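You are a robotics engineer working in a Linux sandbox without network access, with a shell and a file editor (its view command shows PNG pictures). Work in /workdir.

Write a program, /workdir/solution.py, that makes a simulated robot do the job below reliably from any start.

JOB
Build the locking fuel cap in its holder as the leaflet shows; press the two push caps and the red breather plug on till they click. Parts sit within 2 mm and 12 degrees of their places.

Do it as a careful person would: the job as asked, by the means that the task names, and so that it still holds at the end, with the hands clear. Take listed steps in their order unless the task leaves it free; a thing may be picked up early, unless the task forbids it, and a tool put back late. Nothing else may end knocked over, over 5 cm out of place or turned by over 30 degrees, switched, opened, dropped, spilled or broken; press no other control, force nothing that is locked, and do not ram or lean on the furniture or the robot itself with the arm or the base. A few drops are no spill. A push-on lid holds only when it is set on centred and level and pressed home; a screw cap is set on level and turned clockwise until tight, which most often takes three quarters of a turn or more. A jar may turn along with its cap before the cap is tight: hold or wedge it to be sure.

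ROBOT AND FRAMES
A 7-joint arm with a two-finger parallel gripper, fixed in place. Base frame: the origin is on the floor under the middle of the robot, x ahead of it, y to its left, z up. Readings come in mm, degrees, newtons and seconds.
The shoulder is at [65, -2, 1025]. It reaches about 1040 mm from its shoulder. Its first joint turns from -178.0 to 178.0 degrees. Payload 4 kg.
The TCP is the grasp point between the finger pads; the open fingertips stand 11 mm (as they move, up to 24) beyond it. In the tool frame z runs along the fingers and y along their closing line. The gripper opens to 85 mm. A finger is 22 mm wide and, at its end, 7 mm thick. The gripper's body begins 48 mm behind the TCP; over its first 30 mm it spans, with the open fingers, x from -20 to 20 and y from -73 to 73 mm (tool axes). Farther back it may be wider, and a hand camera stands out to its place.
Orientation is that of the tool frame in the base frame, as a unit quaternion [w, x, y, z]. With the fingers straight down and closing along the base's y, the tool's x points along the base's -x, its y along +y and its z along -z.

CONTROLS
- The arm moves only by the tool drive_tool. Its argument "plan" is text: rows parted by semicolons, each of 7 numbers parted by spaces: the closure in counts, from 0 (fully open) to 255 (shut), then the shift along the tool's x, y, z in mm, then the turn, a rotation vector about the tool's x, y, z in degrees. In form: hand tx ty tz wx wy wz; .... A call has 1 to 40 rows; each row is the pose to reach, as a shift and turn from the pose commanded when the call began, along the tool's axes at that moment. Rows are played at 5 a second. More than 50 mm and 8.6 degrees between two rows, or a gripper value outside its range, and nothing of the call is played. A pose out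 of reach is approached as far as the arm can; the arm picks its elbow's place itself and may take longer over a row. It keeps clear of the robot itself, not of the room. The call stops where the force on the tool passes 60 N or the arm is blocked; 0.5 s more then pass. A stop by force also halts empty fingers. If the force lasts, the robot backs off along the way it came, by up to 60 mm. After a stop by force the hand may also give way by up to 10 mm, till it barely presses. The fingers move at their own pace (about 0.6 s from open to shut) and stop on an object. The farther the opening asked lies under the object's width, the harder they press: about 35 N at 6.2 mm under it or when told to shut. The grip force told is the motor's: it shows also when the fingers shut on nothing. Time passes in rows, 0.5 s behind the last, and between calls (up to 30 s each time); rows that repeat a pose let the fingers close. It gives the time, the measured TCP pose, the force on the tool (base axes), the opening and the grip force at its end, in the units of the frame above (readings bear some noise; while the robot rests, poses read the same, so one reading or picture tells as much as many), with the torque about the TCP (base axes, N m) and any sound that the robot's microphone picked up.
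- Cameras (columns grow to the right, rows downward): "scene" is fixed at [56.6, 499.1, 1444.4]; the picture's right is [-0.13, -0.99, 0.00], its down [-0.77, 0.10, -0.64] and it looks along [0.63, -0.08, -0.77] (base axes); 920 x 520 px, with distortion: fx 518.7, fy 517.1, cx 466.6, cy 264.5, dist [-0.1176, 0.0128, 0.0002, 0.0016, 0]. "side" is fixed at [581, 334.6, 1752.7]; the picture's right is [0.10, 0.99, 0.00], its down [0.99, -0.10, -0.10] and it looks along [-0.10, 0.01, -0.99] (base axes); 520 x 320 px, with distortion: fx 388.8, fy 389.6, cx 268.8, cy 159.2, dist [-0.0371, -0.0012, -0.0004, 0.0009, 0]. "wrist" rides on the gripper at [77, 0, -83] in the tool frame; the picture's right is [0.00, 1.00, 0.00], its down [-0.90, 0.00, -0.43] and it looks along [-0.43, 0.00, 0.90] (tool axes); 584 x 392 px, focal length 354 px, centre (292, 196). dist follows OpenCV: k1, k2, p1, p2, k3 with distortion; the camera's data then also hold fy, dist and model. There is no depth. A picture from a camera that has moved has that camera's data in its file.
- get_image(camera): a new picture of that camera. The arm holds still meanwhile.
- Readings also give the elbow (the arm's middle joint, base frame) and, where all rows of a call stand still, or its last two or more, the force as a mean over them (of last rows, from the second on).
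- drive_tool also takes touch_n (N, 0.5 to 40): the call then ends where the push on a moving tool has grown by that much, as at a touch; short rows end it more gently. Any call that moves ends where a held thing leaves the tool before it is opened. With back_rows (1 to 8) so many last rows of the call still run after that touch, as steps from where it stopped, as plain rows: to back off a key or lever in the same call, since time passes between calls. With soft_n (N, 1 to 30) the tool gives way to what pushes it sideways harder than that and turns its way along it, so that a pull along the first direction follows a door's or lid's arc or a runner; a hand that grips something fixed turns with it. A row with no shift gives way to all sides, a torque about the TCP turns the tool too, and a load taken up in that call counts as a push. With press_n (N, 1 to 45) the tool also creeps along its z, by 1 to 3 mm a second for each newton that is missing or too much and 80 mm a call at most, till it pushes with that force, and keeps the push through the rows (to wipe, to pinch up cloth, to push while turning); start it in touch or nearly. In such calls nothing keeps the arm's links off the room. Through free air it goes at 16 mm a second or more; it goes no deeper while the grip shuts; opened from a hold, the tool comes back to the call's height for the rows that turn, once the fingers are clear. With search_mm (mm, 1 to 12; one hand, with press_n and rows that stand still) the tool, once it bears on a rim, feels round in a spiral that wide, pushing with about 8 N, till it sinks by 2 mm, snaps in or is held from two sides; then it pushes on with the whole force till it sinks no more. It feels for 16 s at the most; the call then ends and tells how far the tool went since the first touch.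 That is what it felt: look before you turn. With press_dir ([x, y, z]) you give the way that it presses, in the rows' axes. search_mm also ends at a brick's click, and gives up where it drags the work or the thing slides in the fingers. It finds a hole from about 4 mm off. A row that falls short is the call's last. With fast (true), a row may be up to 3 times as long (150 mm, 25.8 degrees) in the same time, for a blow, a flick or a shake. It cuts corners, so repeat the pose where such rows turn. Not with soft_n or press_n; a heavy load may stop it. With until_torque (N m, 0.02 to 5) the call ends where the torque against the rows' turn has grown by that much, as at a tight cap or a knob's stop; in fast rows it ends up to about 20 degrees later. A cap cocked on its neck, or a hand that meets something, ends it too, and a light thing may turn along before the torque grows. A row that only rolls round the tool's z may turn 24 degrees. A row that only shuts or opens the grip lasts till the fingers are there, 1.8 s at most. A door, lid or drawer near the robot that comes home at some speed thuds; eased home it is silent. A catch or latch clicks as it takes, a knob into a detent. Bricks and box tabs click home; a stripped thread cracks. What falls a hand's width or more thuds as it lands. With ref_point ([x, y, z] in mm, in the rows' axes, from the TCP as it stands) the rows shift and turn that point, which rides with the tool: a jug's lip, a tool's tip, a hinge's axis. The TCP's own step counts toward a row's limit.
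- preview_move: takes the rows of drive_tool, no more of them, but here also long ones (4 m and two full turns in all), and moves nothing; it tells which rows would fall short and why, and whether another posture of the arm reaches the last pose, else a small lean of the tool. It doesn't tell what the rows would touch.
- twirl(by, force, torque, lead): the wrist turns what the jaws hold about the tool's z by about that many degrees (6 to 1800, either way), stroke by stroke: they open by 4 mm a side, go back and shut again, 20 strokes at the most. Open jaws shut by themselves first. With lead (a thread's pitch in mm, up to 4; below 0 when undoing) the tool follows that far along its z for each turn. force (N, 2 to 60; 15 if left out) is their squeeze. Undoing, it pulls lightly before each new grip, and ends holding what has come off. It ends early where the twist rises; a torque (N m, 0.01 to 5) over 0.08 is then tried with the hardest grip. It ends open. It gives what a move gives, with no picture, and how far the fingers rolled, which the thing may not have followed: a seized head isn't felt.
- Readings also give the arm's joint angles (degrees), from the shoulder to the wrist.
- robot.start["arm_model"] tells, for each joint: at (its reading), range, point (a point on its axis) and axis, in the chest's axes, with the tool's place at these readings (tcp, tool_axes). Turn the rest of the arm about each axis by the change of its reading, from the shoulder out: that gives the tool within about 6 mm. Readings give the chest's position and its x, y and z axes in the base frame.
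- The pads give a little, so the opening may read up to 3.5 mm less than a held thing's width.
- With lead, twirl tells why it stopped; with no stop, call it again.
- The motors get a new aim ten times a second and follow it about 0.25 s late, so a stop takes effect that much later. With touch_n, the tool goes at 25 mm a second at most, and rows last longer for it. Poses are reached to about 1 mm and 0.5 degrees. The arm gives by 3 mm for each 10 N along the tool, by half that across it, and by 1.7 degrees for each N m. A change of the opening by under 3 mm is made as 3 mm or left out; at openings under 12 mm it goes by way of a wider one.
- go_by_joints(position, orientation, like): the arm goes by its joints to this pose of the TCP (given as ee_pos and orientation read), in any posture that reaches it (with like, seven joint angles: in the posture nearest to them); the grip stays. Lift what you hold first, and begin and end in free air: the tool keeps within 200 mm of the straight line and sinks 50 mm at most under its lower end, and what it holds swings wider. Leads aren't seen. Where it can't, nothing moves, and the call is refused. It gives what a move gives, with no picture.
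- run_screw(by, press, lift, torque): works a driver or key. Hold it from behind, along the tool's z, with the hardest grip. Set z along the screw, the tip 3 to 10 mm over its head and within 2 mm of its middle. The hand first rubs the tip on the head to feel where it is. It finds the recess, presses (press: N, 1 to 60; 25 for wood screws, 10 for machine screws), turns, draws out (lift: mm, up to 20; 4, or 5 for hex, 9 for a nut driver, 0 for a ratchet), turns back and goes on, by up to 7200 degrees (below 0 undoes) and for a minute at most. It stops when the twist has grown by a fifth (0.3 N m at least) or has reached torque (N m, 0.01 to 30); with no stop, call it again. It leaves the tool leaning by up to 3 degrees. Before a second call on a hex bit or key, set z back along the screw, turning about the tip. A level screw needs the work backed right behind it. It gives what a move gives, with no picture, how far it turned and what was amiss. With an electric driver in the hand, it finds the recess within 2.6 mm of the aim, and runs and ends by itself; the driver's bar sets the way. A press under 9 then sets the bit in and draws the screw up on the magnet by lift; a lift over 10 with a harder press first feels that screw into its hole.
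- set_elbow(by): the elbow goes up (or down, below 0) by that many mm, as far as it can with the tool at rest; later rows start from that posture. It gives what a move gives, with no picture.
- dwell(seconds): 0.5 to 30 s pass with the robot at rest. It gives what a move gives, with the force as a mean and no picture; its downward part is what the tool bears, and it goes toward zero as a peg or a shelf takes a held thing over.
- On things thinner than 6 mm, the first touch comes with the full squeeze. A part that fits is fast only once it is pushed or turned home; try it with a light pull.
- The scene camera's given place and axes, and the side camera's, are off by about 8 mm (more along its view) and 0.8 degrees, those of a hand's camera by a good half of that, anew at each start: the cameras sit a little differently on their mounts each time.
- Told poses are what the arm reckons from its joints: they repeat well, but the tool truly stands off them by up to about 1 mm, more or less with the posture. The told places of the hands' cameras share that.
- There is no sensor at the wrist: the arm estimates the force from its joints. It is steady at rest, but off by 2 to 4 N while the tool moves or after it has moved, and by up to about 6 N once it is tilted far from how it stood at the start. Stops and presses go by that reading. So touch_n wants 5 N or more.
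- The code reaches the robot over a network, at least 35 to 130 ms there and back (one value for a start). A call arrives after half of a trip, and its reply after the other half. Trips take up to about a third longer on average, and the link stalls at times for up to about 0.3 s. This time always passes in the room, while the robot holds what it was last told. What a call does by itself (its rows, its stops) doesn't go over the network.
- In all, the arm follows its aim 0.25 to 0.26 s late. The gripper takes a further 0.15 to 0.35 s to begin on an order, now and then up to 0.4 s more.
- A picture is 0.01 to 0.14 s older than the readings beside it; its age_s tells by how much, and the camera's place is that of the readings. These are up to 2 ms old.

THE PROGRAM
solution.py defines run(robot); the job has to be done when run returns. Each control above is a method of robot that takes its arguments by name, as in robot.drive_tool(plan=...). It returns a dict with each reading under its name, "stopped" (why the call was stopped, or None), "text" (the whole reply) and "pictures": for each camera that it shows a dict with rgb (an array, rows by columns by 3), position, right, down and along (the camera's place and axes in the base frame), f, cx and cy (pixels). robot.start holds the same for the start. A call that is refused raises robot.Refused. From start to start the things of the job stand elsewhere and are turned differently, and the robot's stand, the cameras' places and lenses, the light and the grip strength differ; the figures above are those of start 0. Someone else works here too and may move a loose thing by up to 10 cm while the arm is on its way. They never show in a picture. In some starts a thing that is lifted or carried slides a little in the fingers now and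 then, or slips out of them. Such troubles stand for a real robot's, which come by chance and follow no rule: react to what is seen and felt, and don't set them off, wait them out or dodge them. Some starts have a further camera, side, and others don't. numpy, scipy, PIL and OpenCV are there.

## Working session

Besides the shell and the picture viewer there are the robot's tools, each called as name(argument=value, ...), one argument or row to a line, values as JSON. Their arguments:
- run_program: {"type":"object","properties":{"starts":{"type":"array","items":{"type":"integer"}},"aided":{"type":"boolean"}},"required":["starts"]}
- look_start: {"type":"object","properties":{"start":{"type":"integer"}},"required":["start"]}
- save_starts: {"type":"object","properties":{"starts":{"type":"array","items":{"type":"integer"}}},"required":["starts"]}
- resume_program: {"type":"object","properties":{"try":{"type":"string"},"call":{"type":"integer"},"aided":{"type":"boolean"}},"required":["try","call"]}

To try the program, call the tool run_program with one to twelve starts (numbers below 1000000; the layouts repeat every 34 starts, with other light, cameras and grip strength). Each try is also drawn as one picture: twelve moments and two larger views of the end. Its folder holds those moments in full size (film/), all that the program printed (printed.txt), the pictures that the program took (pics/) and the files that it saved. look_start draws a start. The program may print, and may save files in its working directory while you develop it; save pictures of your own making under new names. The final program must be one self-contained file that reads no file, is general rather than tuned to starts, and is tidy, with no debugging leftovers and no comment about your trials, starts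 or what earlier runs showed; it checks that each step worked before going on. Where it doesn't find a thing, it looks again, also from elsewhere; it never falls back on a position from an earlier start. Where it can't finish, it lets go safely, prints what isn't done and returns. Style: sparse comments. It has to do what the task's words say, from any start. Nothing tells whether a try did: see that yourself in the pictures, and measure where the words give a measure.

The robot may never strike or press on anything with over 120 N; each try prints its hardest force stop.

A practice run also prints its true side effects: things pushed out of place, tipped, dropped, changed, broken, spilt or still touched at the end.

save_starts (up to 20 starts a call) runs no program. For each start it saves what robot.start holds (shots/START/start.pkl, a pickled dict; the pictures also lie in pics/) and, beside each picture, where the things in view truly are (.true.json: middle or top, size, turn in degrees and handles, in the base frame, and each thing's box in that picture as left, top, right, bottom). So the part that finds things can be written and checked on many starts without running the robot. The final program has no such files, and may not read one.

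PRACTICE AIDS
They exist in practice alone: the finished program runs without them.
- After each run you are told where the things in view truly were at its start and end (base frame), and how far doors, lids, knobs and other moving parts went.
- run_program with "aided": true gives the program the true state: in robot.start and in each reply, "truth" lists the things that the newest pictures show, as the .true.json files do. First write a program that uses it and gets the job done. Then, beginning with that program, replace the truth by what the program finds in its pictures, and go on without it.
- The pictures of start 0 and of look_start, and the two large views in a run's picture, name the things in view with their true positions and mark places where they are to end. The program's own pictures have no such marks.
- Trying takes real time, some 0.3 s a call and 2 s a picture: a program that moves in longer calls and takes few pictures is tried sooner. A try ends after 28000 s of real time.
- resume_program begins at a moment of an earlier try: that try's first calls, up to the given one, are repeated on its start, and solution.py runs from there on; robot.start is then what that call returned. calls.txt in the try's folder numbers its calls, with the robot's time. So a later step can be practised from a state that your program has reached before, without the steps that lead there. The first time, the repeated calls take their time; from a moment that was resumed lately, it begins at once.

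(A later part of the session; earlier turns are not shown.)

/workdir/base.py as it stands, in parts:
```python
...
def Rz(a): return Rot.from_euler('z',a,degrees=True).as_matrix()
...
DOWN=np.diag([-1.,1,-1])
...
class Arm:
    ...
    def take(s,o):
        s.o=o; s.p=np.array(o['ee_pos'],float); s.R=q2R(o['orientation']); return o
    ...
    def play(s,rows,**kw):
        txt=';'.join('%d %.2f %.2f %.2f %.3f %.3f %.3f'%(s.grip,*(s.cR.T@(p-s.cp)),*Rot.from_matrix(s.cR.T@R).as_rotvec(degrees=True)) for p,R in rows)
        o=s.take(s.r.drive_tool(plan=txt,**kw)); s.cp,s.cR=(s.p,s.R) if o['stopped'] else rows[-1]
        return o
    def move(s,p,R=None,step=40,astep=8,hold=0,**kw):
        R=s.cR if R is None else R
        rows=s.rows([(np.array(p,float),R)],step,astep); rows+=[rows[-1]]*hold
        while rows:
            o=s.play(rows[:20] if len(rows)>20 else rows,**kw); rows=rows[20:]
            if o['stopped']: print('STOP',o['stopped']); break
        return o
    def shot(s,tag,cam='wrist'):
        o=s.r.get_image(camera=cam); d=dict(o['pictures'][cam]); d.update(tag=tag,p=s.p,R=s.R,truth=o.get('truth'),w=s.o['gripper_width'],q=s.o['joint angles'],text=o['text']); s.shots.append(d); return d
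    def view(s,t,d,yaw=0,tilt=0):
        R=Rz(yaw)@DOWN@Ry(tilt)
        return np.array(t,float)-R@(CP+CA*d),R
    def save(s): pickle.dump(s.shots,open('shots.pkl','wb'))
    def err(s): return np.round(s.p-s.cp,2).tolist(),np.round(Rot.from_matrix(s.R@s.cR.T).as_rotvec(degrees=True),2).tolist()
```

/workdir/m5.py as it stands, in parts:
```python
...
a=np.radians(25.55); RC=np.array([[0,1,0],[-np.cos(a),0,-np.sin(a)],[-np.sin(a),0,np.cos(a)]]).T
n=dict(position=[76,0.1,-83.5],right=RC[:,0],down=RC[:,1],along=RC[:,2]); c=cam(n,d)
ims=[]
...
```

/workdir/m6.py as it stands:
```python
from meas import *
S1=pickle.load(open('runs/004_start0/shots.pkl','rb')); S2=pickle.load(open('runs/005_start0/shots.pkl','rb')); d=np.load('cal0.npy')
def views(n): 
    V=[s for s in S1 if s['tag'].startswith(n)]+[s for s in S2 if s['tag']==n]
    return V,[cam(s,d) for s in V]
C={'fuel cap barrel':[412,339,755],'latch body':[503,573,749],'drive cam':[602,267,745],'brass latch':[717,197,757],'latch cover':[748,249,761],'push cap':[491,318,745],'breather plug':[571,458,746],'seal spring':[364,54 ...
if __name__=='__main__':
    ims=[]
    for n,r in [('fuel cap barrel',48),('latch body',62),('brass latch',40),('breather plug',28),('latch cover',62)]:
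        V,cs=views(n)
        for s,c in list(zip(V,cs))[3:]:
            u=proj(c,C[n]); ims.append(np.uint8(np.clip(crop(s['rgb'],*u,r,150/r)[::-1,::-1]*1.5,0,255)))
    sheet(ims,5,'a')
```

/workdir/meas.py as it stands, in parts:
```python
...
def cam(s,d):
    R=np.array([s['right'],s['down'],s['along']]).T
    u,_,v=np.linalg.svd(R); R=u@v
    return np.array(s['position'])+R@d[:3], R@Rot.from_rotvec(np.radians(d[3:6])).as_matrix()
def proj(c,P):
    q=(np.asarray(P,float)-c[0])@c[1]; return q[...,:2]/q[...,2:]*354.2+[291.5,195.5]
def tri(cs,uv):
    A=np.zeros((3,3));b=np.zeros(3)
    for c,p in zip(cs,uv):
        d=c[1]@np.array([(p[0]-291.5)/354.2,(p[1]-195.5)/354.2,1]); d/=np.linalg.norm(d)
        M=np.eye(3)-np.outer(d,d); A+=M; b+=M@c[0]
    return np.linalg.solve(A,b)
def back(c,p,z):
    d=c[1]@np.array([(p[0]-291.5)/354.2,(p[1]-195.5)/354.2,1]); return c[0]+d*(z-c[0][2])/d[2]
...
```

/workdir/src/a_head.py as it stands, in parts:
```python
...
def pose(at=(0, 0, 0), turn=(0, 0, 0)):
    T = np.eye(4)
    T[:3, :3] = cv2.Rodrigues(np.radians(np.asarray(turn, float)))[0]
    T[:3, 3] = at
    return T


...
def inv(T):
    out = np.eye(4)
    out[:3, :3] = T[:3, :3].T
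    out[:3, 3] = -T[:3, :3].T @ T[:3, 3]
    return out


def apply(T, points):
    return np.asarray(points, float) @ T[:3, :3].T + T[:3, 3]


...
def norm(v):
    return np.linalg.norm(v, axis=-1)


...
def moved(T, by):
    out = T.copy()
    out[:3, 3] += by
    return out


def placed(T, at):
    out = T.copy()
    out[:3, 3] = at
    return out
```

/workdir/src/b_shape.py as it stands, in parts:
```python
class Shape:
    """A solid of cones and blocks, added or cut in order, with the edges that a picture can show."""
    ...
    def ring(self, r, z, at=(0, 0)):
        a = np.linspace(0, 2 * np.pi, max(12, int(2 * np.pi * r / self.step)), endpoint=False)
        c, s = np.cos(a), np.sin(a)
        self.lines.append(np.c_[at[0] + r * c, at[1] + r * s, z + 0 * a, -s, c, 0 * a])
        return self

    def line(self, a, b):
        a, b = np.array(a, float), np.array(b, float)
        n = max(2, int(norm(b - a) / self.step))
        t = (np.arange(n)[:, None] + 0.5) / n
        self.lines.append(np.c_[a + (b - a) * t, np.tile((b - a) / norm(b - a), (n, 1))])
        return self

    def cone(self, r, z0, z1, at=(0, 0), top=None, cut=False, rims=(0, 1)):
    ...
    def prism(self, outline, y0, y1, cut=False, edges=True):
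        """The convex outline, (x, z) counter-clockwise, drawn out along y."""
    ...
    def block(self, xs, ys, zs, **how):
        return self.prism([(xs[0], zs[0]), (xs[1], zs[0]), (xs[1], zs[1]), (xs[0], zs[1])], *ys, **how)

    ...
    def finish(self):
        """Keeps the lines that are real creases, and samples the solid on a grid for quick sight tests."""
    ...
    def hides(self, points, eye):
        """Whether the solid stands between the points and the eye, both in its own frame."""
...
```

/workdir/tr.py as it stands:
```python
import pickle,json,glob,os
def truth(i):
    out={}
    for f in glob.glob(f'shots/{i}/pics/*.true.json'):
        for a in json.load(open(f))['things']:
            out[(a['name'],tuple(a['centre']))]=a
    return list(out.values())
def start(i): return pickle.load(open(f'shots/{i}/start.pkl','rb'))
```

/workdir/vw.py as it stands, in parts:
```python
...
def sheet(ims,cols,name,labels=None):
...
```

View /workdir/pics/a.png

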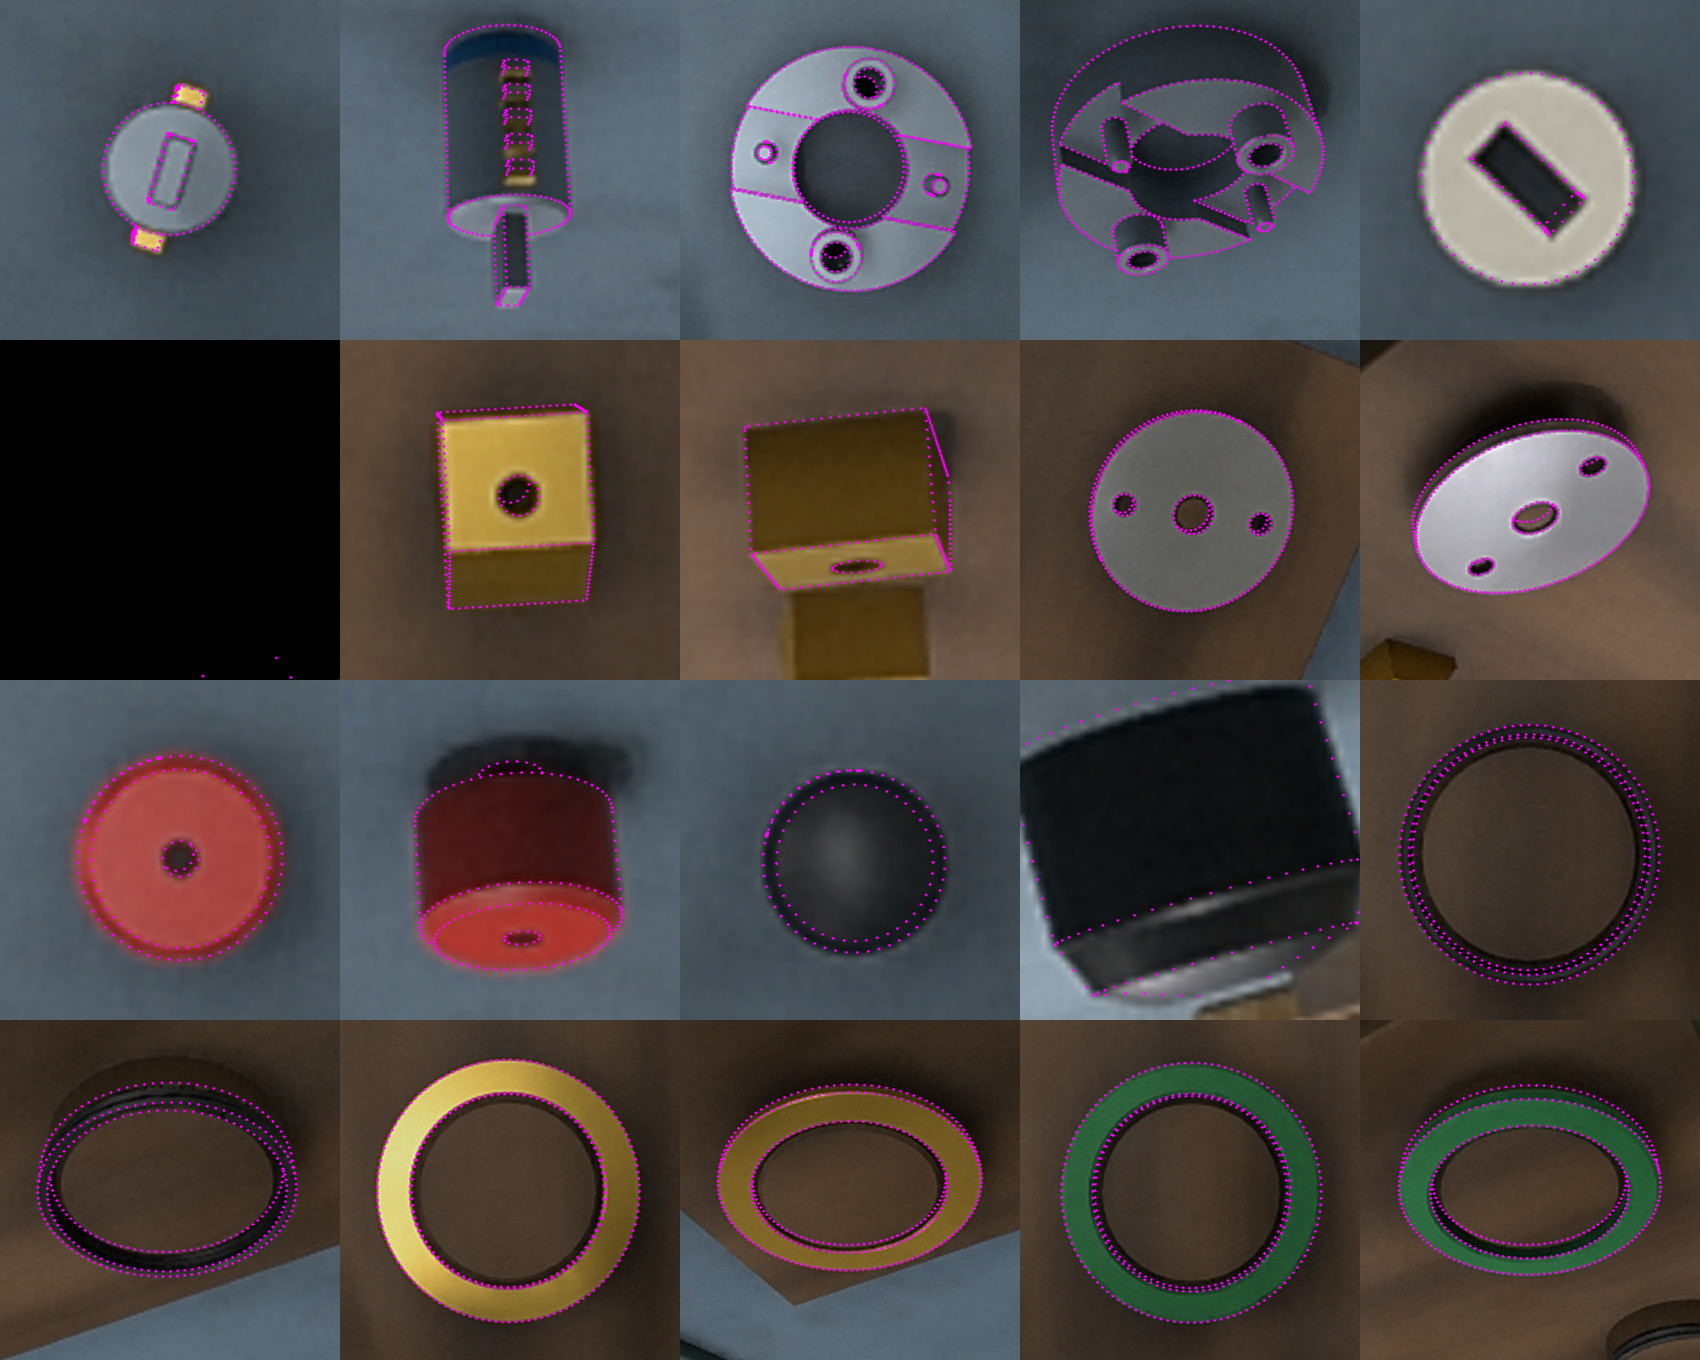

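```bash
cd /workdir; cat > st.py <<'E'
from tr import *
import numpy as np
np.set_printoptions(suppress=True,precision=0,linewidth=200)
small=['fuel cap barrel','latch body','drive cam','push cap','breather plug']
def loc(b,p):
    a=np.radians(b['yaw']); d=np.array(p[:2])-b['centre'][:2]; return np.array([np.cos(a)*d[0]+np.sin(a)*d[1],-np.sin(a)*d[0]+np.cos(a)*d[1]])
ext=[]
for i in range(34):
    T=truth(i); D={}
    for t in T: D.setdefault(t['name'],[]).append(t)
    out=[]
    for t in T:
        r=np.hypot(t['centre'][0]-60,t['centre'][1])
        if r>700 and 'board' not in t['name'] and t['name'] not in('leaflet','white-marked lever'): out.append('%s %d'%(t['name'][-6:],r))
    near=[]
    for n in small:
        for t in D.get(n,[]):
            for b in D.get('ring board',[])+D.get('latch board',[]):
                l=loc(b,t['centre']); g=np.linalg.norm(np.maximum(abs(l)-95,0))
                if g==0: near.append('%s on %s %s'%(n[-4:],b['name'][:4],l))
                elif g<32: near.append('%s by %s %d'%(n[-4:],b['name'][:4],g))
            for b in D.get('fuel cap shell',[]):
                g=np.linalg.norm(np.maximum(abs(loc(b,t['centre']))-[62,45],0))
                if g<28: near.append('%s by holder %d'%(n[-4:],g))
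                ext.append(np.r_[(np.array(t['centre'][:2])-b['centre'][:2])@np.array([[.707,-.707],[.707,.707]])])
            for u in T:
                if u is not t and u['name'] in small and np.hypot(*(np.array(u['centre'])-t['centre'])[:2])<40: near.append('%s-%s %d'%(n[-4:],u['name'][-4:],np.hypot(*(np.array(u['centre'])-t['centre'])[:2])))
    print(i,[(t['centre'][:2],t['yaw']) for t in D.get('fuel cap shell',[])],out,near)
print(np.min(ext,0),np.max(ext,0))
for i in (0,1,4,9):
    T=truth(i)
    for b in T:
        if 'board' in b['name']: print(i,b['name'],b['yaw'],[(t['name'][-6:],loc(b,t['centre']).round().tolist(),(t['yaw']-b['yaw']+180)%360-180) for t in T if t is not b and abs(loc(b,t['centre'])).max()<95])
for i in range(34):
    T=truth(i)
    for b in T:
        if b['name']=='leaflet': print(i,b['centre'],b['yaw'],[(t['name'][-6:],loc(b,t['centre']).round().tolist()) for t in T if t is not b and loc(b,t['centre'])[1]>-230])
E
python3 st.py
```

```text
0 [] ['h body 724', ' latch 703', ' cover 731'] []
1 [([522.0, 395.0], -45.0)] ['barrel 726', 'sh cap 718'] ['plug on latc [ 64. -33.]']
2 [] ['ve cam 741'] ['plug on latc [ 67. -64.]']
3 [([557.0, 359.0], -45.0)] ['barrel 712', 'h body 714', 've cam 739', 'r plug 804'] []
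4 [([416.0, 359.0], -45.0)] ['sh cap 710', 'r plug 759'] []
5 [] ['ve cam 789', ' latch 720', ' cover 712'] []
6 [] ['r plug 753'] []
7 [([593.0, 324.0], -45.0)] ['barrel 736', 'h body 729', 've cam 744'] [' cap on latc [-79. -60.]']
8 [([557.0, 288.0], -45.0)] ['ve cam 787'] ['rrel by holder 21']
9 [([522.0, 465.0], -45.0)] ['ve cam 706', ' cover 705', 'sh cap 779', 'sh cap 817'] []
10 [([557.0, 288.0], -45.0)] [] ['rrel on latc [-71.   7.]', ' cap by holder 23', ' cap on latc [-77. -47.]', 'plug on latc [ 92. -35.]']
11 [([522.0, 324.0], -45.0)] [] []
12 [] ['sh cap 802'] []
13 [([557.0, 359.0], -45.0)] ['h body 740', 'sh cap 723'] ['rrel by holder 18']
14 [([498.0, 310.0], -90.0)] ['spring 714', 'h body 756'] []
15 [([486.0, 359.0], -45.0)] [] ['rrel on latc [ 23. -95.]', ' cap by holder 0']
16 [] [' latch 732', ' cover 730'] []
17 [([522.0, 395.0], -45.0)] ['ve cam 745', ' latch 701', ' cover 727', 'sh cap 731'] ['rrel on latc [ 58. -93.]', ' cap by latc 21']
18 [([486.0, 288.0], -45.0)] [] ['rrel by holder 26']
19 [([522.0, 395.0], -45.0)] ['sh cap 734', 'sh cap 859'] [' cam on latc [14. 29.]', 'plug on latc [ 91. -53.]']
20 [([522.0, 253.0], -45.0)] ['sh cap 764'] [' cam on latc [-69. -71.]']
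21 [([486.0, 288.0], -45.0)] [] [' cam on latc [48. 43.]', ' cap by holder 19']
22 [([451.0, 395.0], -45.0)] ['sh cap 703'] ['rrel by latc 16', 'body by holder 16', ' cam on latc [ 76. -27.]']
23 [([593.0, 253.0], -45.0)] ['barrel 727', 'sh cap 755'] ['body by ring 28', ' cam by holder 20', ' cap by latc 31', 'plug on latc [-44. -36.]']
24 [] ['barrel 780', 've cam 819', ' cover 718'] ['plug on latc [-71. -19.]']
25 [([416.0, 359.0], -45.0)] [] ['plug on latc [ 3. 61.]']
26 [([522.0, 253.0], -45.0)] [] []
27 [] [] ['rrel by latc 31', ' cap on latc [-44. -56.]']
28 [] ['r plug 760'] []
29 [([486.0, 430.0], -45.0)] ['barrel 727'] ['rrel by latc 29']
30 [([593.0, 324.0], -45.0)] ['h body 746', 've cam 767', 'sh cap 728', 'r plug 779'] ['rrel by holder 25', ' cam on latc [62. 72.]']
31 [([416.0, 430.0], -45.0)] ['spring 720'] ['body by holder 24']
32 [([593.0, 324.0], -45.0)] [' latch 706', ' cover 719', 'sh cap 754', 'sh cap 714'] ['body on ring [ 90. -40.]', 'plug on latc [-69. -27.]']
33 [([593.0, 253.0], -45.0)] ['ve cam 766', ' latch 701'] [' cap by latc 26', ' cap by holder 22']
[-221. -396.] [228. 361.]
0 ring board -58.0 [('spring', [-48.0, 49.0], 0.0), (' plate', [48.0, 49.0], 0.0), ('gasket', [-49.0, -47.0], 0.0)]
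1 ring board -65.0 [('spring', [-47.0, 47.0], 0.0), (' plate', [48.0, 47.0], 0.0), ('gasket', [-48.0, -48.0], 0.0)]
1 latch board -72.0 [(' latch', [-28.0, -1.0], 8.0), (' latch', [30.0, -1.0], -6.0), (' cover', [-54.0, 52.0], 10.0), ('r plug', [64.0, -33.0], 164.0)]
4 ring board -53.0 [('spring', [-48.0, 48.0], 0.0), (' plate', [48.0, 48.0], 0.0), ('gasket', [-48.0, -48.0], 0.0)]
9 ring board -14.0 [('spring', [-48.0, 48.0], 0.0), (' plate', [48.0, 49.0], 0.0), ('gasket', [-48.0, -48.0], 0.0)]
4 [521.0, 607.0, 873.0] -49.0 [('barrel', [482.0, -156.0]), (' cover', [275.0, -198.0]), ('sh cap', [255.0, -43.0]), ('r plug', [298.0, -0.0])]
10 [838.0, 414.0, 873.0] -51.0 [('h body', [-226.0, -187.0]), ('sh cap', [-20.0, -223.0])]
15 [619.0, 578.0, 873.0] -53.0 [('h body', [112.0, -153.0]), ('ve cam', [60.0, -147.0]), ('sh cap', [152.0, -210.0]), ('sh cap', [-26.0, -173.0])]
22 [620.0, 582.0, 873.0] -43.0 [('barrel', [268.0, -203.0]), ('sh cap', [58.0, -156.0]), ('sh cap', [230.0, -147.0])]
23 [767.0, 469.0, 873.0] -44.0 [('barrel', [97.0, -157.0])]
```

```bash
cd /workdir; cat > m8.py <<'E'
from m6 import *
exec(open('src/a_head.py').read()+open('src/b_shape.py').read())
from tr import start
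def ortho(s,c,T,hx,hy,res,grid=10):
    Xg,Yg=np.meshgrid(np.arange(-hx,hx,res),np.arange(hy,-hy,-res)); uv=proj(c,apply(T,np.dstack([Xg,Yg,0*Xg]))).astype(np.float32)
    im=np.uint8(np.clip(cv2.remap(s['rgb'],uv[...,0],uv[...,1],cv2.INTER_CUBIC)*1.5,0,255))
    for k in range(-200,201,grid):
        for j in range(-200,201,grid): cv2.circle(im,(int((k+hx)/res),int((hy-j)/res)),1,(255,255,0) if k%50==0 and j%50==0 else (0,255,255),-1)
    return im
ims=[]
s=S2[1]; ims.append(ortho(s,cam(s,d),pose((557.33,359.03,748.2),Z*-45),70,70,.25))
s=S1[0]; ims.append(ortho(s,cam(s,d),pose((348,481,760),Z*-58),105,105,.375))
s=S2[0]; ims.append(ortho(s,cam(s,d),pose((733,175,757),Z*-58),105,105,.375))
V,cs=views('brass latch')
ims.append(ortho(V[4],cs[4],pose((733,175,757),Z*-58),105,105,.375))
ims.append(S1[0]['rgb']); 
ims.append(np.uint8(np.clip(V[7]['rgb']*1.6,0,255))[::-1,::-1])
sheet(ims,3,'a')
L=S1[-6:]; cl=[cam(s,d) for s in L]
R=pose((692,647,740),Z*-44)
for nm,ks,uv in [('foot R',[3,5],[(37,138),(154,111)]),('foot L',[1,2],[(1032-584,36),(1e3,0)]),('top R',[4],[(788-584,750-392)]),('foot R2',[2,3,5],[(1211-1168,21),(37,138),(154,111)])]:
    if nm in('foot R','foot R2'): print(nm,apply(inv(R),tri([cl[k] for k in ks],uv)))
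print(apply(inv(R),back(cl[1],(448,36),740)),apply(inv(R),back(cl[4],(204,358),1005)))
E
python3 m8.py
```

```text
foot R [207.585 -96.688   6.812]
foot R2 [209.151 -95.765   6.013]
[-210.667  -92.113    0.   ] [211.778  56.901 265.   ]
```

View /workdir/pics/a.png

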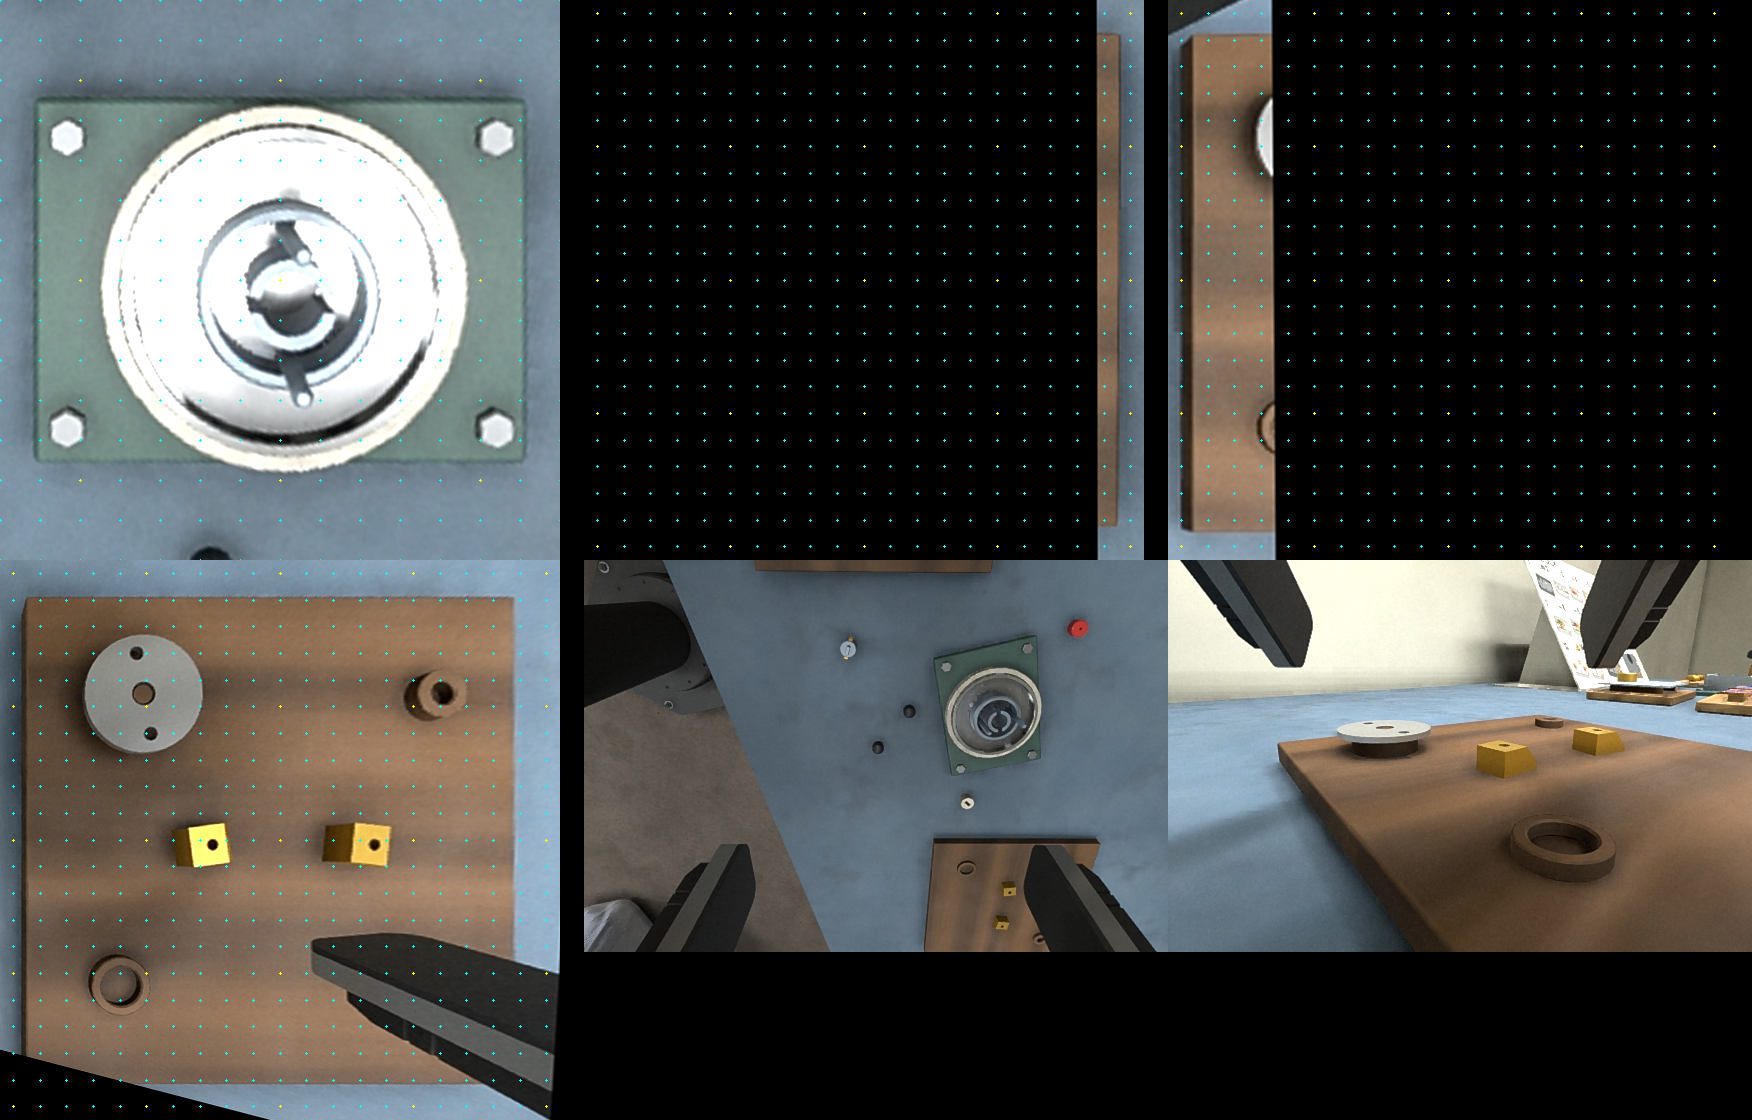

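```bash
cd /workdir; cat > src/c_parts.py <<'E'
POST, PIN = 14.5, 15.0
BOLTS = [(x, y) for x in (-53, 53) for y in (-36, 36)]
PLATE_TOP, BOARD_TOP = 8.0, 12.0


def holder_shape():
    s = Shape(2).block((-61, 61), (-45, 45), (0, PLATE_TOP)).cone(44, PLATE_TOP, 16.7, rims=(1,))
    s.cone(40, PLATE_TOP, 16.7, cut=True, rims=(1,))
    for at in BOLTS:
        s.cone(4.2, PLATE_TOP, 10.8, at, rims=(1,))
    return s


def shell_shape():
    s = Shape(1.2).cone(39, 0, 12.5, rims=(1,)).cone(36.2, 3, 12.5, cut=True, rims=(1,))
    s.cone(21.6, 3, 18, rims=(1,)).cone(21.6, 18, 19, top=20.4, rims=(1,)).cone(18, 3, 19, cut=True, rims=(1,))
    s.cone(10.1, 3, 25.8, rims=(1,)).cone(7.1, 3, 25.8, cut=True, rims=(1,))
    s.block((-10.5, 10.5), (-1.7, 1.7), (3, 25.8), cut=True)
    for y in (-POST, POST):
        s.cone(2, 3, 45, (0, y), rims=()).cone(2, 45, 46.1, (0, y), top=1.3, rims=(1,))
    return s


def barrel_shape():
    s = Shape(0.7).cone(6.8, 0, 20.4).block((-3.5, 3.5), (-1.25, 1.25), (20.4, 29.8))
    for z in np.arange(5) * 3.0 + 5.2:
        s.block((-8.8, 8.8), (-1.3, 1.3), (z, z + 1), edges=z > 16)
    for x in (-8.8, 8.8):
        for y in (-1.3, 1.3):
            s.line((x, y, 5.2), (x, y, 18.2))
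    return s


def ring_shape(outer, inner, height):
    return Shape(1.5).cone(outer, 0, height).cone(inner, 0, height, cut=True)


def body_shape():
    s = Shape().cone(21, 0, 10.9).cone(10.3, 0, 10.9, cut=True)
    s.block((-22, 22), (-7.4, 7.4), (7, 10.9), cut=True).ring(21, 7).ring(10.3, 7)
    for side in (-1, 1):
        s.cone(4.15, 10.9, 17.3, (0, side * POST)).cone(2.45, 0, 17.3, (0, side * POST), cut=True)
        s.cone(1.8, 7, 14, (side * PIN, 0), rims=(0,)).cone(1.8, 14, 15, (side * PIN, 0), top=1.1, rims=(1,))
    return s


def cam_shape():
    return Shape(0.6).cone(6.6, 0, 10).block((-3.7, 3.7), (-1.65, 1.65), (0, 10), cut=True)


def latch_shape():
    outline = [(-7.7, 0), (12.2, 0), (12.2, 1.9), (5, 10), (-7.7, 10)]
    return Shape(0.7).prism(outline, -7, 7).cone(2.05, 0, 10, cut=True)


def cover_shape():
    s = Shape().cone(21, 0, 2.4).cone(4.15, 0, 2.4, cut=True)
    for y in (-POST, POST):
        s.cone(2.35, 0, 2.4, (0, y), cut=True)
    return s


def cap_shape():
    s = Shape(0.6).cone(5.9, 0, 6.7).cone(5.9, 6.7, 8.6, top=5, rims=()).cone(5, 8.6, 9.6, top=2, rims=())
    return s.cone(2, 0, 7, cut=True, rims=(0,))


def plug_shape():
    s = Shape(0.6).cone(3.6, 0, 2.8).cone(6.95, 2.8, 10.9).cone(6.95, 10.9, 12, top=6)
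    return s.cone(1.2, 4, 12, cut=True)


HOLDER, SHELL = holder_shape().finish(), shell_shape().finish()
SHAPES = dict(barrel=barrel_shape(), spring=ring_shape(24.2, 22.3, 5.5), plate=ring_shape(30, 22.4, 2.3), gasket=ring_shape(29, 22.1, 4.5),
              body=body_shape(), cam=cam_shape(), latch=latch_shape(), cover=cover_shape(), cap=cap_shape(), plug=plug_shape())
for s in SHAPES.values():
    s.finish()


def fingertip(width):
    """How far the fingertips stand beyond the TCP at this opening."""
    return np.sqrt(57.5 ** 2 - (width - 11) ** 2 / 4) - 33.4


def fingers_shape(width):
    s, tip = Shape(50), fingertip(width)
    for side in (-1, 1):
        for half, inner, outer, end in ((11.5, 0.2, 7.5, 0.5), (8.5, 7, 14.5, -7.5), (14, 1, 60, -38)):
            ys = sorted((side * (width / 2 + inner), side * (width / 2 + outer)))
            s.block((-half, half), ys, (tip - 60, tip + end))
    return s.finish()


E
cat > src/d_view.py <<'E'
class View:
    """A picture of the hand camera, with the camera's and the tool's pose."""

    def __init__(self, picture, width):
        self.told = pose(picture["position"])
        u, _, v = np.linalg.svd(np.c_[picture["right"], picture["down"], picture["along"]])
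        self.told[:3, :3] = u @ v
        self.cam = self.tool = self.told
        self.f, self.centre = picture["f"], np.array([picture["cx"], picture["cy"]]) - 0.5
        self.rgb = picture["rgb"]
        self.size = np.array(self.rgb.shape[1::-1])
        self.fingers = fingers_shape(width)
        self.image = cv2.GaussianBlur(np.sqrt(self.rgb.astype(np.float32) + 6) * 16, (0, 0), 0.7)
        gx, gy = (cv2.Sobel(self.image, cv2.CV_32F, *d, scale=0.125) for d in ((1, 0), (0, 1)))
        power = (gx * gx + gy * gy).sum(2)
        self.noise = max(2.5 * np.sqrt(np.percentile(power, 35)), 2.0)
        # Edge directions as doubled angles, so that the sign of an edge doesn't count.
        self.grain = np.dstack([(gx * gx - gy * gy).sum(2), 2 * (gx * gy).sum(2)]) / (power + self.noise ** 2)[..., None]
        self.grain = self.grain.astype(np.float32)

    @property
    def eye(self):
        return self.cam[:3, 3]

    def project(self, points):
        q = apply(inv(self.cam), points)
        return q[..., :2] / np.maximum(q[..., 2:], 1e-3) * self.f + self.centre

    def at_height(self, pixels, z):
        q = (np.asarray(pixels, float) - self.centre) / self.f
        way = q @ self.cam[:3, :2].T + self.cam[:3, 2]
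        return self.eye + way * ((z - self.eye[2]) / np.minimum(way[..., 2], -1e-3))[..., None]

    def shows(self, points, others=(), border=3):
        uv = self.project(points)
        seen = ((uv > border) & (uv < self.size - 1 - border)).all(-1)
        for shape, T in [(self.fingers, self.tool), *others]:
            if seen.any():
                seen[seen] = ~shape.hides(apply(inv(T), points[seen]), apply(inv(T), self.eye))
        return seen

    def edges(self, shape, T, others=()):
        """The model's edges that show here, in the model's frame."""
        lines = shape.edges(apply(inv(T), self.eye))
        lines = lines[self.shows(apply(T, lines[:, :3]), others)]
        way = apply(inv(T), self.eye) - lines[:, :3]
        return lines[norm(np.cross(way, lines[:, 3:])) > 0.25 * norm(way)]

    def draw(self, lines, T):
        """Pixels of the edges and the normals across them."""
        uv = self.project(apply(T, lines[:, :3]))
        along = self.project(apply(T, lines[:, :3] + 0.1 * lines[:, 3:])) - uv
        return uv, along[:, ::-1] * [-1, 1] / np.maximum(norm(along), 1e-9)[:, None]

    def nearest_edges(self, uv, normal, reach):
        """For each pixel, the offset of the picture's edge along the normal, and its weight."""
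        steps = np.arange(-int(6 * reach + 5), int(6 * reach + 5) + 1) / 3
        profile = sample(self.image, uv[:, None] + normal[:, None] * steps[:, None], cv2.INTER_CUBIC)
        slope, steps = norm(profile[:, 4:] - profile[:, :-4]) * 0.75, steps[2:-2]
        left, mid, right = slope[:, :-2], slope[:, 1:-1], slope[:, 2:]
        merit = np.sqrt(mid) * ((mid >= left) & (mid > right)) * np.exp(-0.5 * (steps[1:-1] / reach) ** 2)
        at = np.arange(len(uv)), merit.argmax(1)
        left, mid, right = left[at], mid[at], right[at]
        offset = steps[1:-1][at[1]] + np.clip((left - right) / np.minimum(left - 2 * mid + right, -1e-6), -1, 1) / 6
        return offset, (merit[at] > 0) * mid ** 2 / (mid ** 2 + 4 * self.noise ** 2)

    def agreement(self, lines, T):
        """How well the picture's edges run along the model's, from -1 to 1."""
        if len(lines) < 12:
            return 0.0
        uv, normal = self.draw(lines, T)
        return float((sample(self.grain, uv[:, None])[:, 0] * doubled(normal)).sum(1).mean())

    def pull(self, points, normal):
        """Pixels along the normals for each mm that the points move."""
        q = apply(inv(self.cam), points)
        return np.c_[normal, -(normal * q[:, :2]).sum(1) / q[:, 2]] * self.f / q[:, 2:] @ self.cam[:3, :3].T


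def sample(image, uv, how=cv2.INTER_LINEAR):
    return cv2.remap(image, uv.astype(np.float32), None, how, borderMode=cv2.BORDER_REPLICATE)


def doubled(normal):
    return np.c_[normal[:, 0] ** 2 - normal[:, 1] ** 2, 2 * normal[:, 0] * normal[:, 1]]


def search(view, shape, poses, radius, others=()):
    """Slides each pose level by up to radius to where it suits the picture; the best come first."""
    found = []
    for T in poses:
        lines = view.edges(shape, T, others)
        if len(lines) < 12:
            continue
        uv, normal = view.draw(lines, T)
        middle = apply(T, lines[:, :3].mean(0))
        reach = int(radius * view.f / norm(middle - view.eye)) + 1
        low = np.floor(uv.min(0)).astype(int) - 1
        size = np.ceil(uv.max(0)).astype(int) + 2 - low
        stamp = np.zeros((size[1], size[0], 2), np.float32)
        cell = np.round(uv - low).astype(int)
        np.add.at(stamp, (cell[:, 1], cell[:, 0]), doubled(normal) / len(uv))
        window = cv2.warpAffine(view.grain, np.c_[np.eye(2), reach - low], tuple(map(int, size + 2 * reach)))
        _, score, _, at = cv2.minMaxLoc(cv2.matchTemplate(window, stamp, cv2.TM_CCORR))
        found.append((score, moved(T, view.at_height(view.project(middle) + at - reach, middle[2]) - middle)))
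    return sorted(found, key=lambda item: -item[0])


def solve(rows, misses, weights, slack, drift, reach):
    """A robust least-squares step; drift is how far the unknowns already are from their prior."""
    step = np.zeros(len(slack))
    for _ in range(4):
        w = weights / (1 + (2.5 * (misses - rows @ step) / reach) ** 2)
        step = np.linalg.solve(rows.T @ (rows * w[:, None]) + np.diag(1 / slack ** 2),
                               rows.T @ (w * misses) - drift / slack ** 2)
    return step


def nudged(T, step, axes=np.eye(3)):
    """The pose shifted, and turned about its own origin, along these axes."""
    return placed(pose(turn=axes @ step[3:]) @ T, T[:3, 3] + axes @ step[:3])


def slopes(view, lines, T, reach, axes=np.eye(3)):
    """How the edges' pixels follow a nudge of the pose, how far they miss, and their weights."""
    uv, normal = view.draw(lines, T)
    points = apply(T, lines[:, :3])
    pull = view.pull(points, normal)
    rows = np.c_[pull @ axes, np.radians(np.cross(points - T[:3, 3], pull) @ axes)]
    return (rows, *view.nearest_edges(uv, normal, reach))


def fit(views, shape, prior, slack, others=(), axes=np.eye(3), reaches=(2.5, 1.5, 1.2, 0.9, 0.9)):
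    """The pose that lays the model's edges on the pictures', and how well they agree."""
    slack, drift, T = np.array(slack, float), np.zeros(6), prior
    for k, reach in enumerate(reaches):
        if k % 2 == 0 and k < len(reaches) - 1:
            seen = [(view, view.edges(shape, T, others)) for view in views]
            seen = [(view, lines) for view, lines in seen if len(lines) >= 12]
        if not seen:
            return prior, 0.0
        data = zip(*(slopes(view, lines, T, reach, axes) for view, lines in seen))
        drift += solve(*map(np.concatenate, data), slack, drift, reach)
        T = nudged(prior, drift, axes)
    return T, np.mean([view.agreement(lines, T) for view, lines in seen])


E
cat > e3.py <<'E'
def run(robot):
    a=Arm(robot); np.set_printoptions(suppress=True,precision=2,linewidth=200)
    rng=np.random.default_rng(0)
    a.move([500,330,900],Rz(-45)@DOWN)
    def rel(d,n=1,**kw):
        d=np.array(d,float); rows=[(a.cp+d*(i+1)/n,a.cR) for i in range(n)]; return a.play(rows,**kw)
    for mode in range(3):
      for k in range(4):
        yaw=[-45,-135,-45,20][k]
        t=np.array([557,359,850])+rng.normal(size=3)*[3,3,0]
        a.move(t+[rng.normal()*30,rng.normal()*30,30],Rz(yaw)@DOWN); a.move(t)
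        E=[a.p-t]
        for i in range(6):
            e=t-a.p
            if mode==0: rel(e)
            elif mode==1:
                t=t-[0,0,2]; rel([e[0],e[1],-2])
            else:
                a.play([(a.cp+[0,0,3],a.cR),(a.cp+[0,0,3],a.cR),(a.cp+e,a.cR),(a.cp+e,a.cR)])
            E.append(a.p-t)
        for i in range(3):
            t=t-[0,0,4]; rel([0,0,-4],2); E.append(a.p-t)
        print(mode,yaw,' '.join('%.1f,%.1f,%.1f|'%tuple(e) for e in E),a.err()[1])
    o=rel([0,0,-3],touch_n=6); print(o['text'][:300])
    print(robot.preview_move(plan='0 0 0 -50 0 0 0; 0 -400 0 0 0 0 0')['text'])
    o=robot.set_elbow(by=100); print(o['text'])
    a.take(o); a.cp,a.cR=a.p,a.R
    a.move([700,100,850],Rz(-45)@DOWN)
    o=a.move([830,100,850],Rz(-45)@DOWN); print(o['text'],o['stopped'])
E
cat base.py e3.py > solution.py
```

```text
(no output)
```

run_program(
  starts=[0],
  aided=true,
)

```text
start 0: the program ran to its end; ended at 164 s after 138 calls; force stops 0; side effects: none; picture: runs/006_start0/film.png
truly, at the start (base frame, mm): fuel cap barrel middle [412.0, 339.0, 755.0], turned -75.0 degrees; seal spring middle [364.0, 548.0, 763.0], turned -58.0 degrees; seal plate middle [415.0, 466.0, 761.0], turned -58.0 degrees; rubber gasket middle [282.0, 497.0, 762.0], turned -58.0 degrees; latch body middle [503.0, 573.0, 749.0], turned 21.0 degrees; drive cam middle [602.0, 267.0, 745.0], turned -11.0 degrees; brass latch middle [717.0, 197.0, 757.0], turned -50.0 degrees; brass latch middle [748.0, 148.0, 757.0], turned -64.0 degrees; latch cover middle [748.0, 249.0, 761.0], turned -48.0 degrees; push cap middle [491.0, 318.0, 745.0], turned 162.0 degrees; push cap middle [486.0, 269.0, 745.0], turned 7.0 degrees; breather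 plug middle [571.0, 458.0, 746.0], turned 97.0 degrees; ring board middle [348.0, 481.0, 751.0], turned -58.0 degrees
truly, at the end (base frame, mm): fuel cap barrel middle [412.0, 339.0, 755.0], turned -75.0 degrees; seal spring middle [364.0, 548.0, 763.0], turned -58.0 degrees; seal plate middle [415.0, 466.0, 761.0], turned -58.0 degrees; rubber gasket middle [282.0, 497.0, 762.0], turned -58.0 degrees; latch body middle [503.0, 573.0, 749.0], turned 21.0 degrees; drive cam middle [602.0, 267.0, 745.0], turned -11.0 degrees; brass latch middle [717.0, 197.0, 757.0], turned -50.0 degrees; brass latch middle [748.0, 148.0, 757.0], turned -64.0 degrees; latch cover middle [748.0, 249.0, 761.0], turned -48.0 degrees; push cap middle [491.0, 318.0, 745.0], turned 162.0 degrees; push cap middle [486.0, 269.0, 745.0], turned 7.0 degrees; breather plug middle [571.0, 458.0, 746.0], turned 97.0 degrees; latch board middle [733.0, 175.0, 751.0], turned -58.0 degrees; purple-marked lever middle [983.0, -115.0, 761.0], turned -45.0 degrees; black-marked lever middle [942.0, -156.0, 761.0], turned -45.0 degrees; white-marked lever middle [901.0, -197.0, 761.0], turned -45.0 degrees
 -0.2,0.0,-0.3| [-0.04, 0.11, 0.03]
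1 -45 -0.5,-0.8,-0.1| -0.1,0.4,-0.4| 1.0,-0.1,-0.4| -0.6,0.2,-0.1| 0.6,-0.1,-0.7| -0.7,0.0,0.2| 0.4,-0.4,0.0| 0.4,-0.1,-0.5| 0.4,-0.1,-0.2| 0.3,-0.3,-0.4| [0.09, 0.21, -0.03]
1 20 -0.2,-0.9,0.1| 0.3,0.6,0.3| 0.2,0.4,-0.4| -0.1,-1.1,0.2| 0.0,1.2,-0.1| 0.0,-0.0,0.2| -0.3,-0.2,-0.5| -0.3,-0.4,-0.8| 0.0,0.3,0.0| -0.2,-0.4,0.0| [0.23, 0.04, -0.08]
2 -45 0.2,-0.3,0.3| -0.7,-0.0,-0.8| 0.7,-0.1,0.4| -0.4,0.3,-0.1| 0.9,0.2,0.3| -0.7,-0.8,-0.1| 0.7,0.9,0.5| -0.0,0.5,-0.7| 0.5,0.8,-0.1| 0.6,0.7,-0.4| [-0.04, -0.11, -0.03]
2 -135 0.6,-0.7,-0.3| -0.6,0.1,1.0| 0.0,0.4,-0.5| -0.1,-0.6,-0.3| 0.1,0.9,0.3| 0.0,-0.6,0.0| 0.0,-0.4,-0.3| -0.2,-0.2,-0.2| 0.0,-0.6,-0.5| 0.5,-0.1,0.2| [0.17, 0.19, 0.03]
2 -45 0.0,0.1,0.0| 0.1,-0.3,0.4| 0.1,-0.3,-0.2| -0.2,-0.3,0.0| 0.0,-0.2,0.1| 0.1,0.0,-0.6| 0.0,0.1,0.7| -0.9,0.7,0.7| 0.0,0.3,-0.2| 0.0,0.3,0.6| [-0.11, 0.04, -0.03]
2 20 0.3,-0.3,-0.3| 0.1,-0.4,0.6| -0.5,0.0,-0.5| 0.5,0.0,0.1| -0.3,0.3,0.2| -0.4,0.3,0.1| 0.9,-0.9,-0.3| 0.7,-0.6,0.0| 0.8,-0.6,-0.5| 0.3,-0.4,-0.3| [0.0, 0.0, 0.15]
time_s: 158.5
ee_pos: [558.8, 359.6, 834.4]
orientation: [-0.001, -0.175, 0.985, 0.0]
force: [-0.5, 0.0, -0.4]
ft_torque: [-0.13, 0.03, 0.25]
gripper_width: 85.1
finger_force: 0.0
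joint angles: [34.4, 52.5, -2.8, 63.6, 2.5, 64.1, 162.9]
elbow: [337.9, 184.0, 1280.9]
joints allow a turn about the too
would fall short: row 2 (row 2: joint 4 at its end (1 is at the shoulder); short by 293.0 mm and 0.0 degrees; no clear posture reaches the last pose from here)
time_s: 159.5
ee_pos: [558.8, 359.7, 834.9]
orientation: [0.0, -0.175, 0.985, 0.0]
force: [-0.5, 0.0, -0.3]
ft_torque: [-0.12, 0.03, 0.24]
gripper_width: 85.1
finger_force: 0.0
joint angles: [34.4, 52.4, -2.8, 63.6, 2.4, 64.1, 162.9]
elbow: [338.2, 184.0, 1281.9]
out of reach, approached as far as the arm can: row 1
chest position: [0.1, -0.1, 1024.7]
chest axes: [[1.0, 0.0, 0.0], [0.0, 1.0, 0.0], [0.0, 0.0, 1.0]]
time_s: 163.8
ee_pos: [776.7, 99.0, 849.3]
orientation: [0.001, 0.384, 0.923, 0.0]
force: [-0.1, 0.7, 0.1]
ft_torque: [-0.17, 0.11, 0.07]
gripper_width: 85.1
finger_force: 0.1
joint angles: [7.9, 78.8, 11.6, 1.2, -11.5, 99.9, 127.2]
elbow: [470.2, 51.0, 1105.0]
out of reach, approached as far as the arm can: row 3 (row 3: joint 4 at its end (1 is at the shoulder); short by 20.0 mm and 0.0 degrees)
joints allow a turn about the tool's z of: [300.0, -40.0]
chest position: [0.1, -0.1, 1024.7]
chest axes: [[1.0, 0.0, 0.0], [0.0, 1.0, 0.0], [0.0, 0.0, 1.0]] None
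```

```bash
cd /workdir; head -12 runs/006_start0/printed.txt
```

```text
0 -45 0.2,-0.1,-0.4| 0.2,-0.1,-0.2| -1.0,0.1,1.1| 0.8,0.1,-0.3| -0.2,0.3,-0.6| -0.4,-0.8,0.9| 0.2,1.0,-0.6| 0.2,0.9,-0.5| 0.0,0.7,-0.2| 0.2,0.9,-0.6| [-0.17, 0.19, 0.08]
0 -135 0.1,0.1,-0.7| -0.1,0.4,0.9| -0.3,-0.9,-0.3| 0.1,0.4,-0.2| 0.0,0.3,-0.3| -0.3,-0.7,1.0| -0.1,0.2,-0.1| -0.1,0.4,-0.7| 0.0,0.2,-0.7| 0.0,0.3,-0.6| [0.11, 0.04, -0.08]
0 -45 -0.2,0.2,-0.4| -0.1,0.1,-0.1| -0.1,0.2,-0.1| 0.7,-0.0,1.1| -0.5,-0.1,-0.4| -0.3,-0.2,-0.3| 0.8,-0.4,-0.4| 1.0,-0.2,0.0| 1.2,-0.2,0.2| 1.0,-0.0,-0.2| [-0.19, -0.17, -0.03]
0 20 -0.1,-0.2,0.3| -0.1,-0.4,0.0| -0.0,0.6,-1.0| -0.1,-0.6,0.3| -0.2,0.5,0.5| 0.9,-0.8,0.2| -0.3,0.3,-0.8| -0.0,0.5,-0.3| -0.9,0.7,-0.4| -0.9,0.5,-0.5| [0.04, -0.23, 0.04]
1 -45 0.2,-0.5,0.8| -0.6,0.2,-0.8| 0.8,0.0,-0.3| -0.8,0.2,-0.1| 0.8,0.2,-0.3| -0.7,0.1,0.0| 0.5,0.0,-0.6| 0.4,-0.6,0.0| 0.6,-0.4,-0.1| 0.2,-0.3,0.1| [-0.19, -0.17, -0.03]
1 -135 0.4,-0.8,-0.1| -0.6,0.5,-0.3| 0.0,-0.7,-0.4| 0.5,0.5,0.2| -0.6,-0.9,-0.4| 0.2,0.8,-0.2| -0.1,-0.1,-0.2| -0.1,0.0,0.0| -0.3,-0.3,-0.6| -0.2,0.0,-0.3| [-0.04, 0.11, 0.03]
1 -45 -0.5,-0.8,-0.1| -0.1,0.4,-0.4| 1.0,-0.1,-0.4| -0.6,0.2,-0.1| 0.6,-0.1,-0.7| -0.7,0.0,0.2| 0.4,-0.4,0.0| 0.4,-0.1,-0.5| 0.4,-0.1,-0.2| 0.3,-0.3,-0.4| [0.09, 0.21, -0.03]
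1 20 -0.2,-0.9,0.1| 0.3,0.6,0.3| 0.2,0.4,-0.4| -0.1,-1.1,0.2| 0.0,1.2,-0.1| 0.0,-0.0,0.2| -0.3,-0.2,-0.5| -0.3,-0.4,-0.8| 0.0,0.3,0.0| -0.2,-0.4,0.0| [0.23, 0.04, -0.08]
2 -45 0.2,-0.3,0.3| -0.7,-0.0,-0.8| 0.7,-0.1,0.4| -0.4,0.3,-0.1| 0.9,0.2,0.3| -0.7,-0.8,-0.1| 0.7,0.9,0.5| -0.0,0.5,-0.7| 0.5,0.8,-0.1| 0.6,0.7,-0.4| [-0.04, -0.11, -0.03]
2 -135 0.6,-0.7,-0.3| -0.6,0.1,1.0| 0.0,0.4,-0.5| -0.1,-0.6,-0.3| 0.1,0.9,0.3| 0.0,-0.6,0.0| 0.0,-0.4,-0.3| -0.2,-0.2,-0.2| 0.0,-0.6,-0.5| 0.5,-0.1,0.2| [0.17, 0.19, 0.03]
2 -45 0.0,0.1,0.0| 0.1,-0.3,0.4| 0.1,-0.3,-0.2| -0.2,-0.3,0.0| 0.0,-0.2,0.1| 0.1,0.0,-0.6| 0.0,0.1,0.7| -0.9,0.7,0.7| 0.0,0.3,-0.2| 0.0,0.3,0.6| [-0.11, 0.04, -0.03]
2 20 0.3,-0.3,-0.3| 0.1,-0.4,0.6| -0.5,0.0,-0.5| 0.5,0.0,0.1| -0.3,0.3,0.2| -0.4,0.3,0.1| 0.9,-0.9,-0.3| 0.7,-0.6,0.0| 0.8,-0.6,-0.5| 0.3,-0.4,-0.3| [0.0, 0.0, 0.15]
```

```bash
cd /workdir; cat > e4.py <<'E'
def run(robot):
    a=Arm(robot)
    a.move([500,330,900],Rz(-45)@DOWN)
    def rel(d,n=1,**kw):
        d=np.array(d,float); rows=[(a.cp+d*(i+1)/n,a.cR) for i in range(n)]; return a.play(rows,**kw)
    for yaw in (-45,-135):
        a.move([557,359,860],Rz(yaw)@DOWN); a.move([557,359,845])
        for d in [(0,0,0),(0,0,0),(.2,0,0),(.2,0,0),(.3,0,0),(0,.3,0),(0,.3,0),(-.5,0,0),(0,-.5,0),(-1,1,0),(0,0,-2),(0,0,-4),(0,0,-4),(.3,-.3,-2),(0,0,-4),(0,0,10),(0,0,-10)]:
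            rel(d); s=a.shot('t'); s['cp']=a.cp.copy(); s['cR']=a.cR.copy()
    a.save()
E
cat base.py e4.py > solution.py
```

```text
(no output)
```

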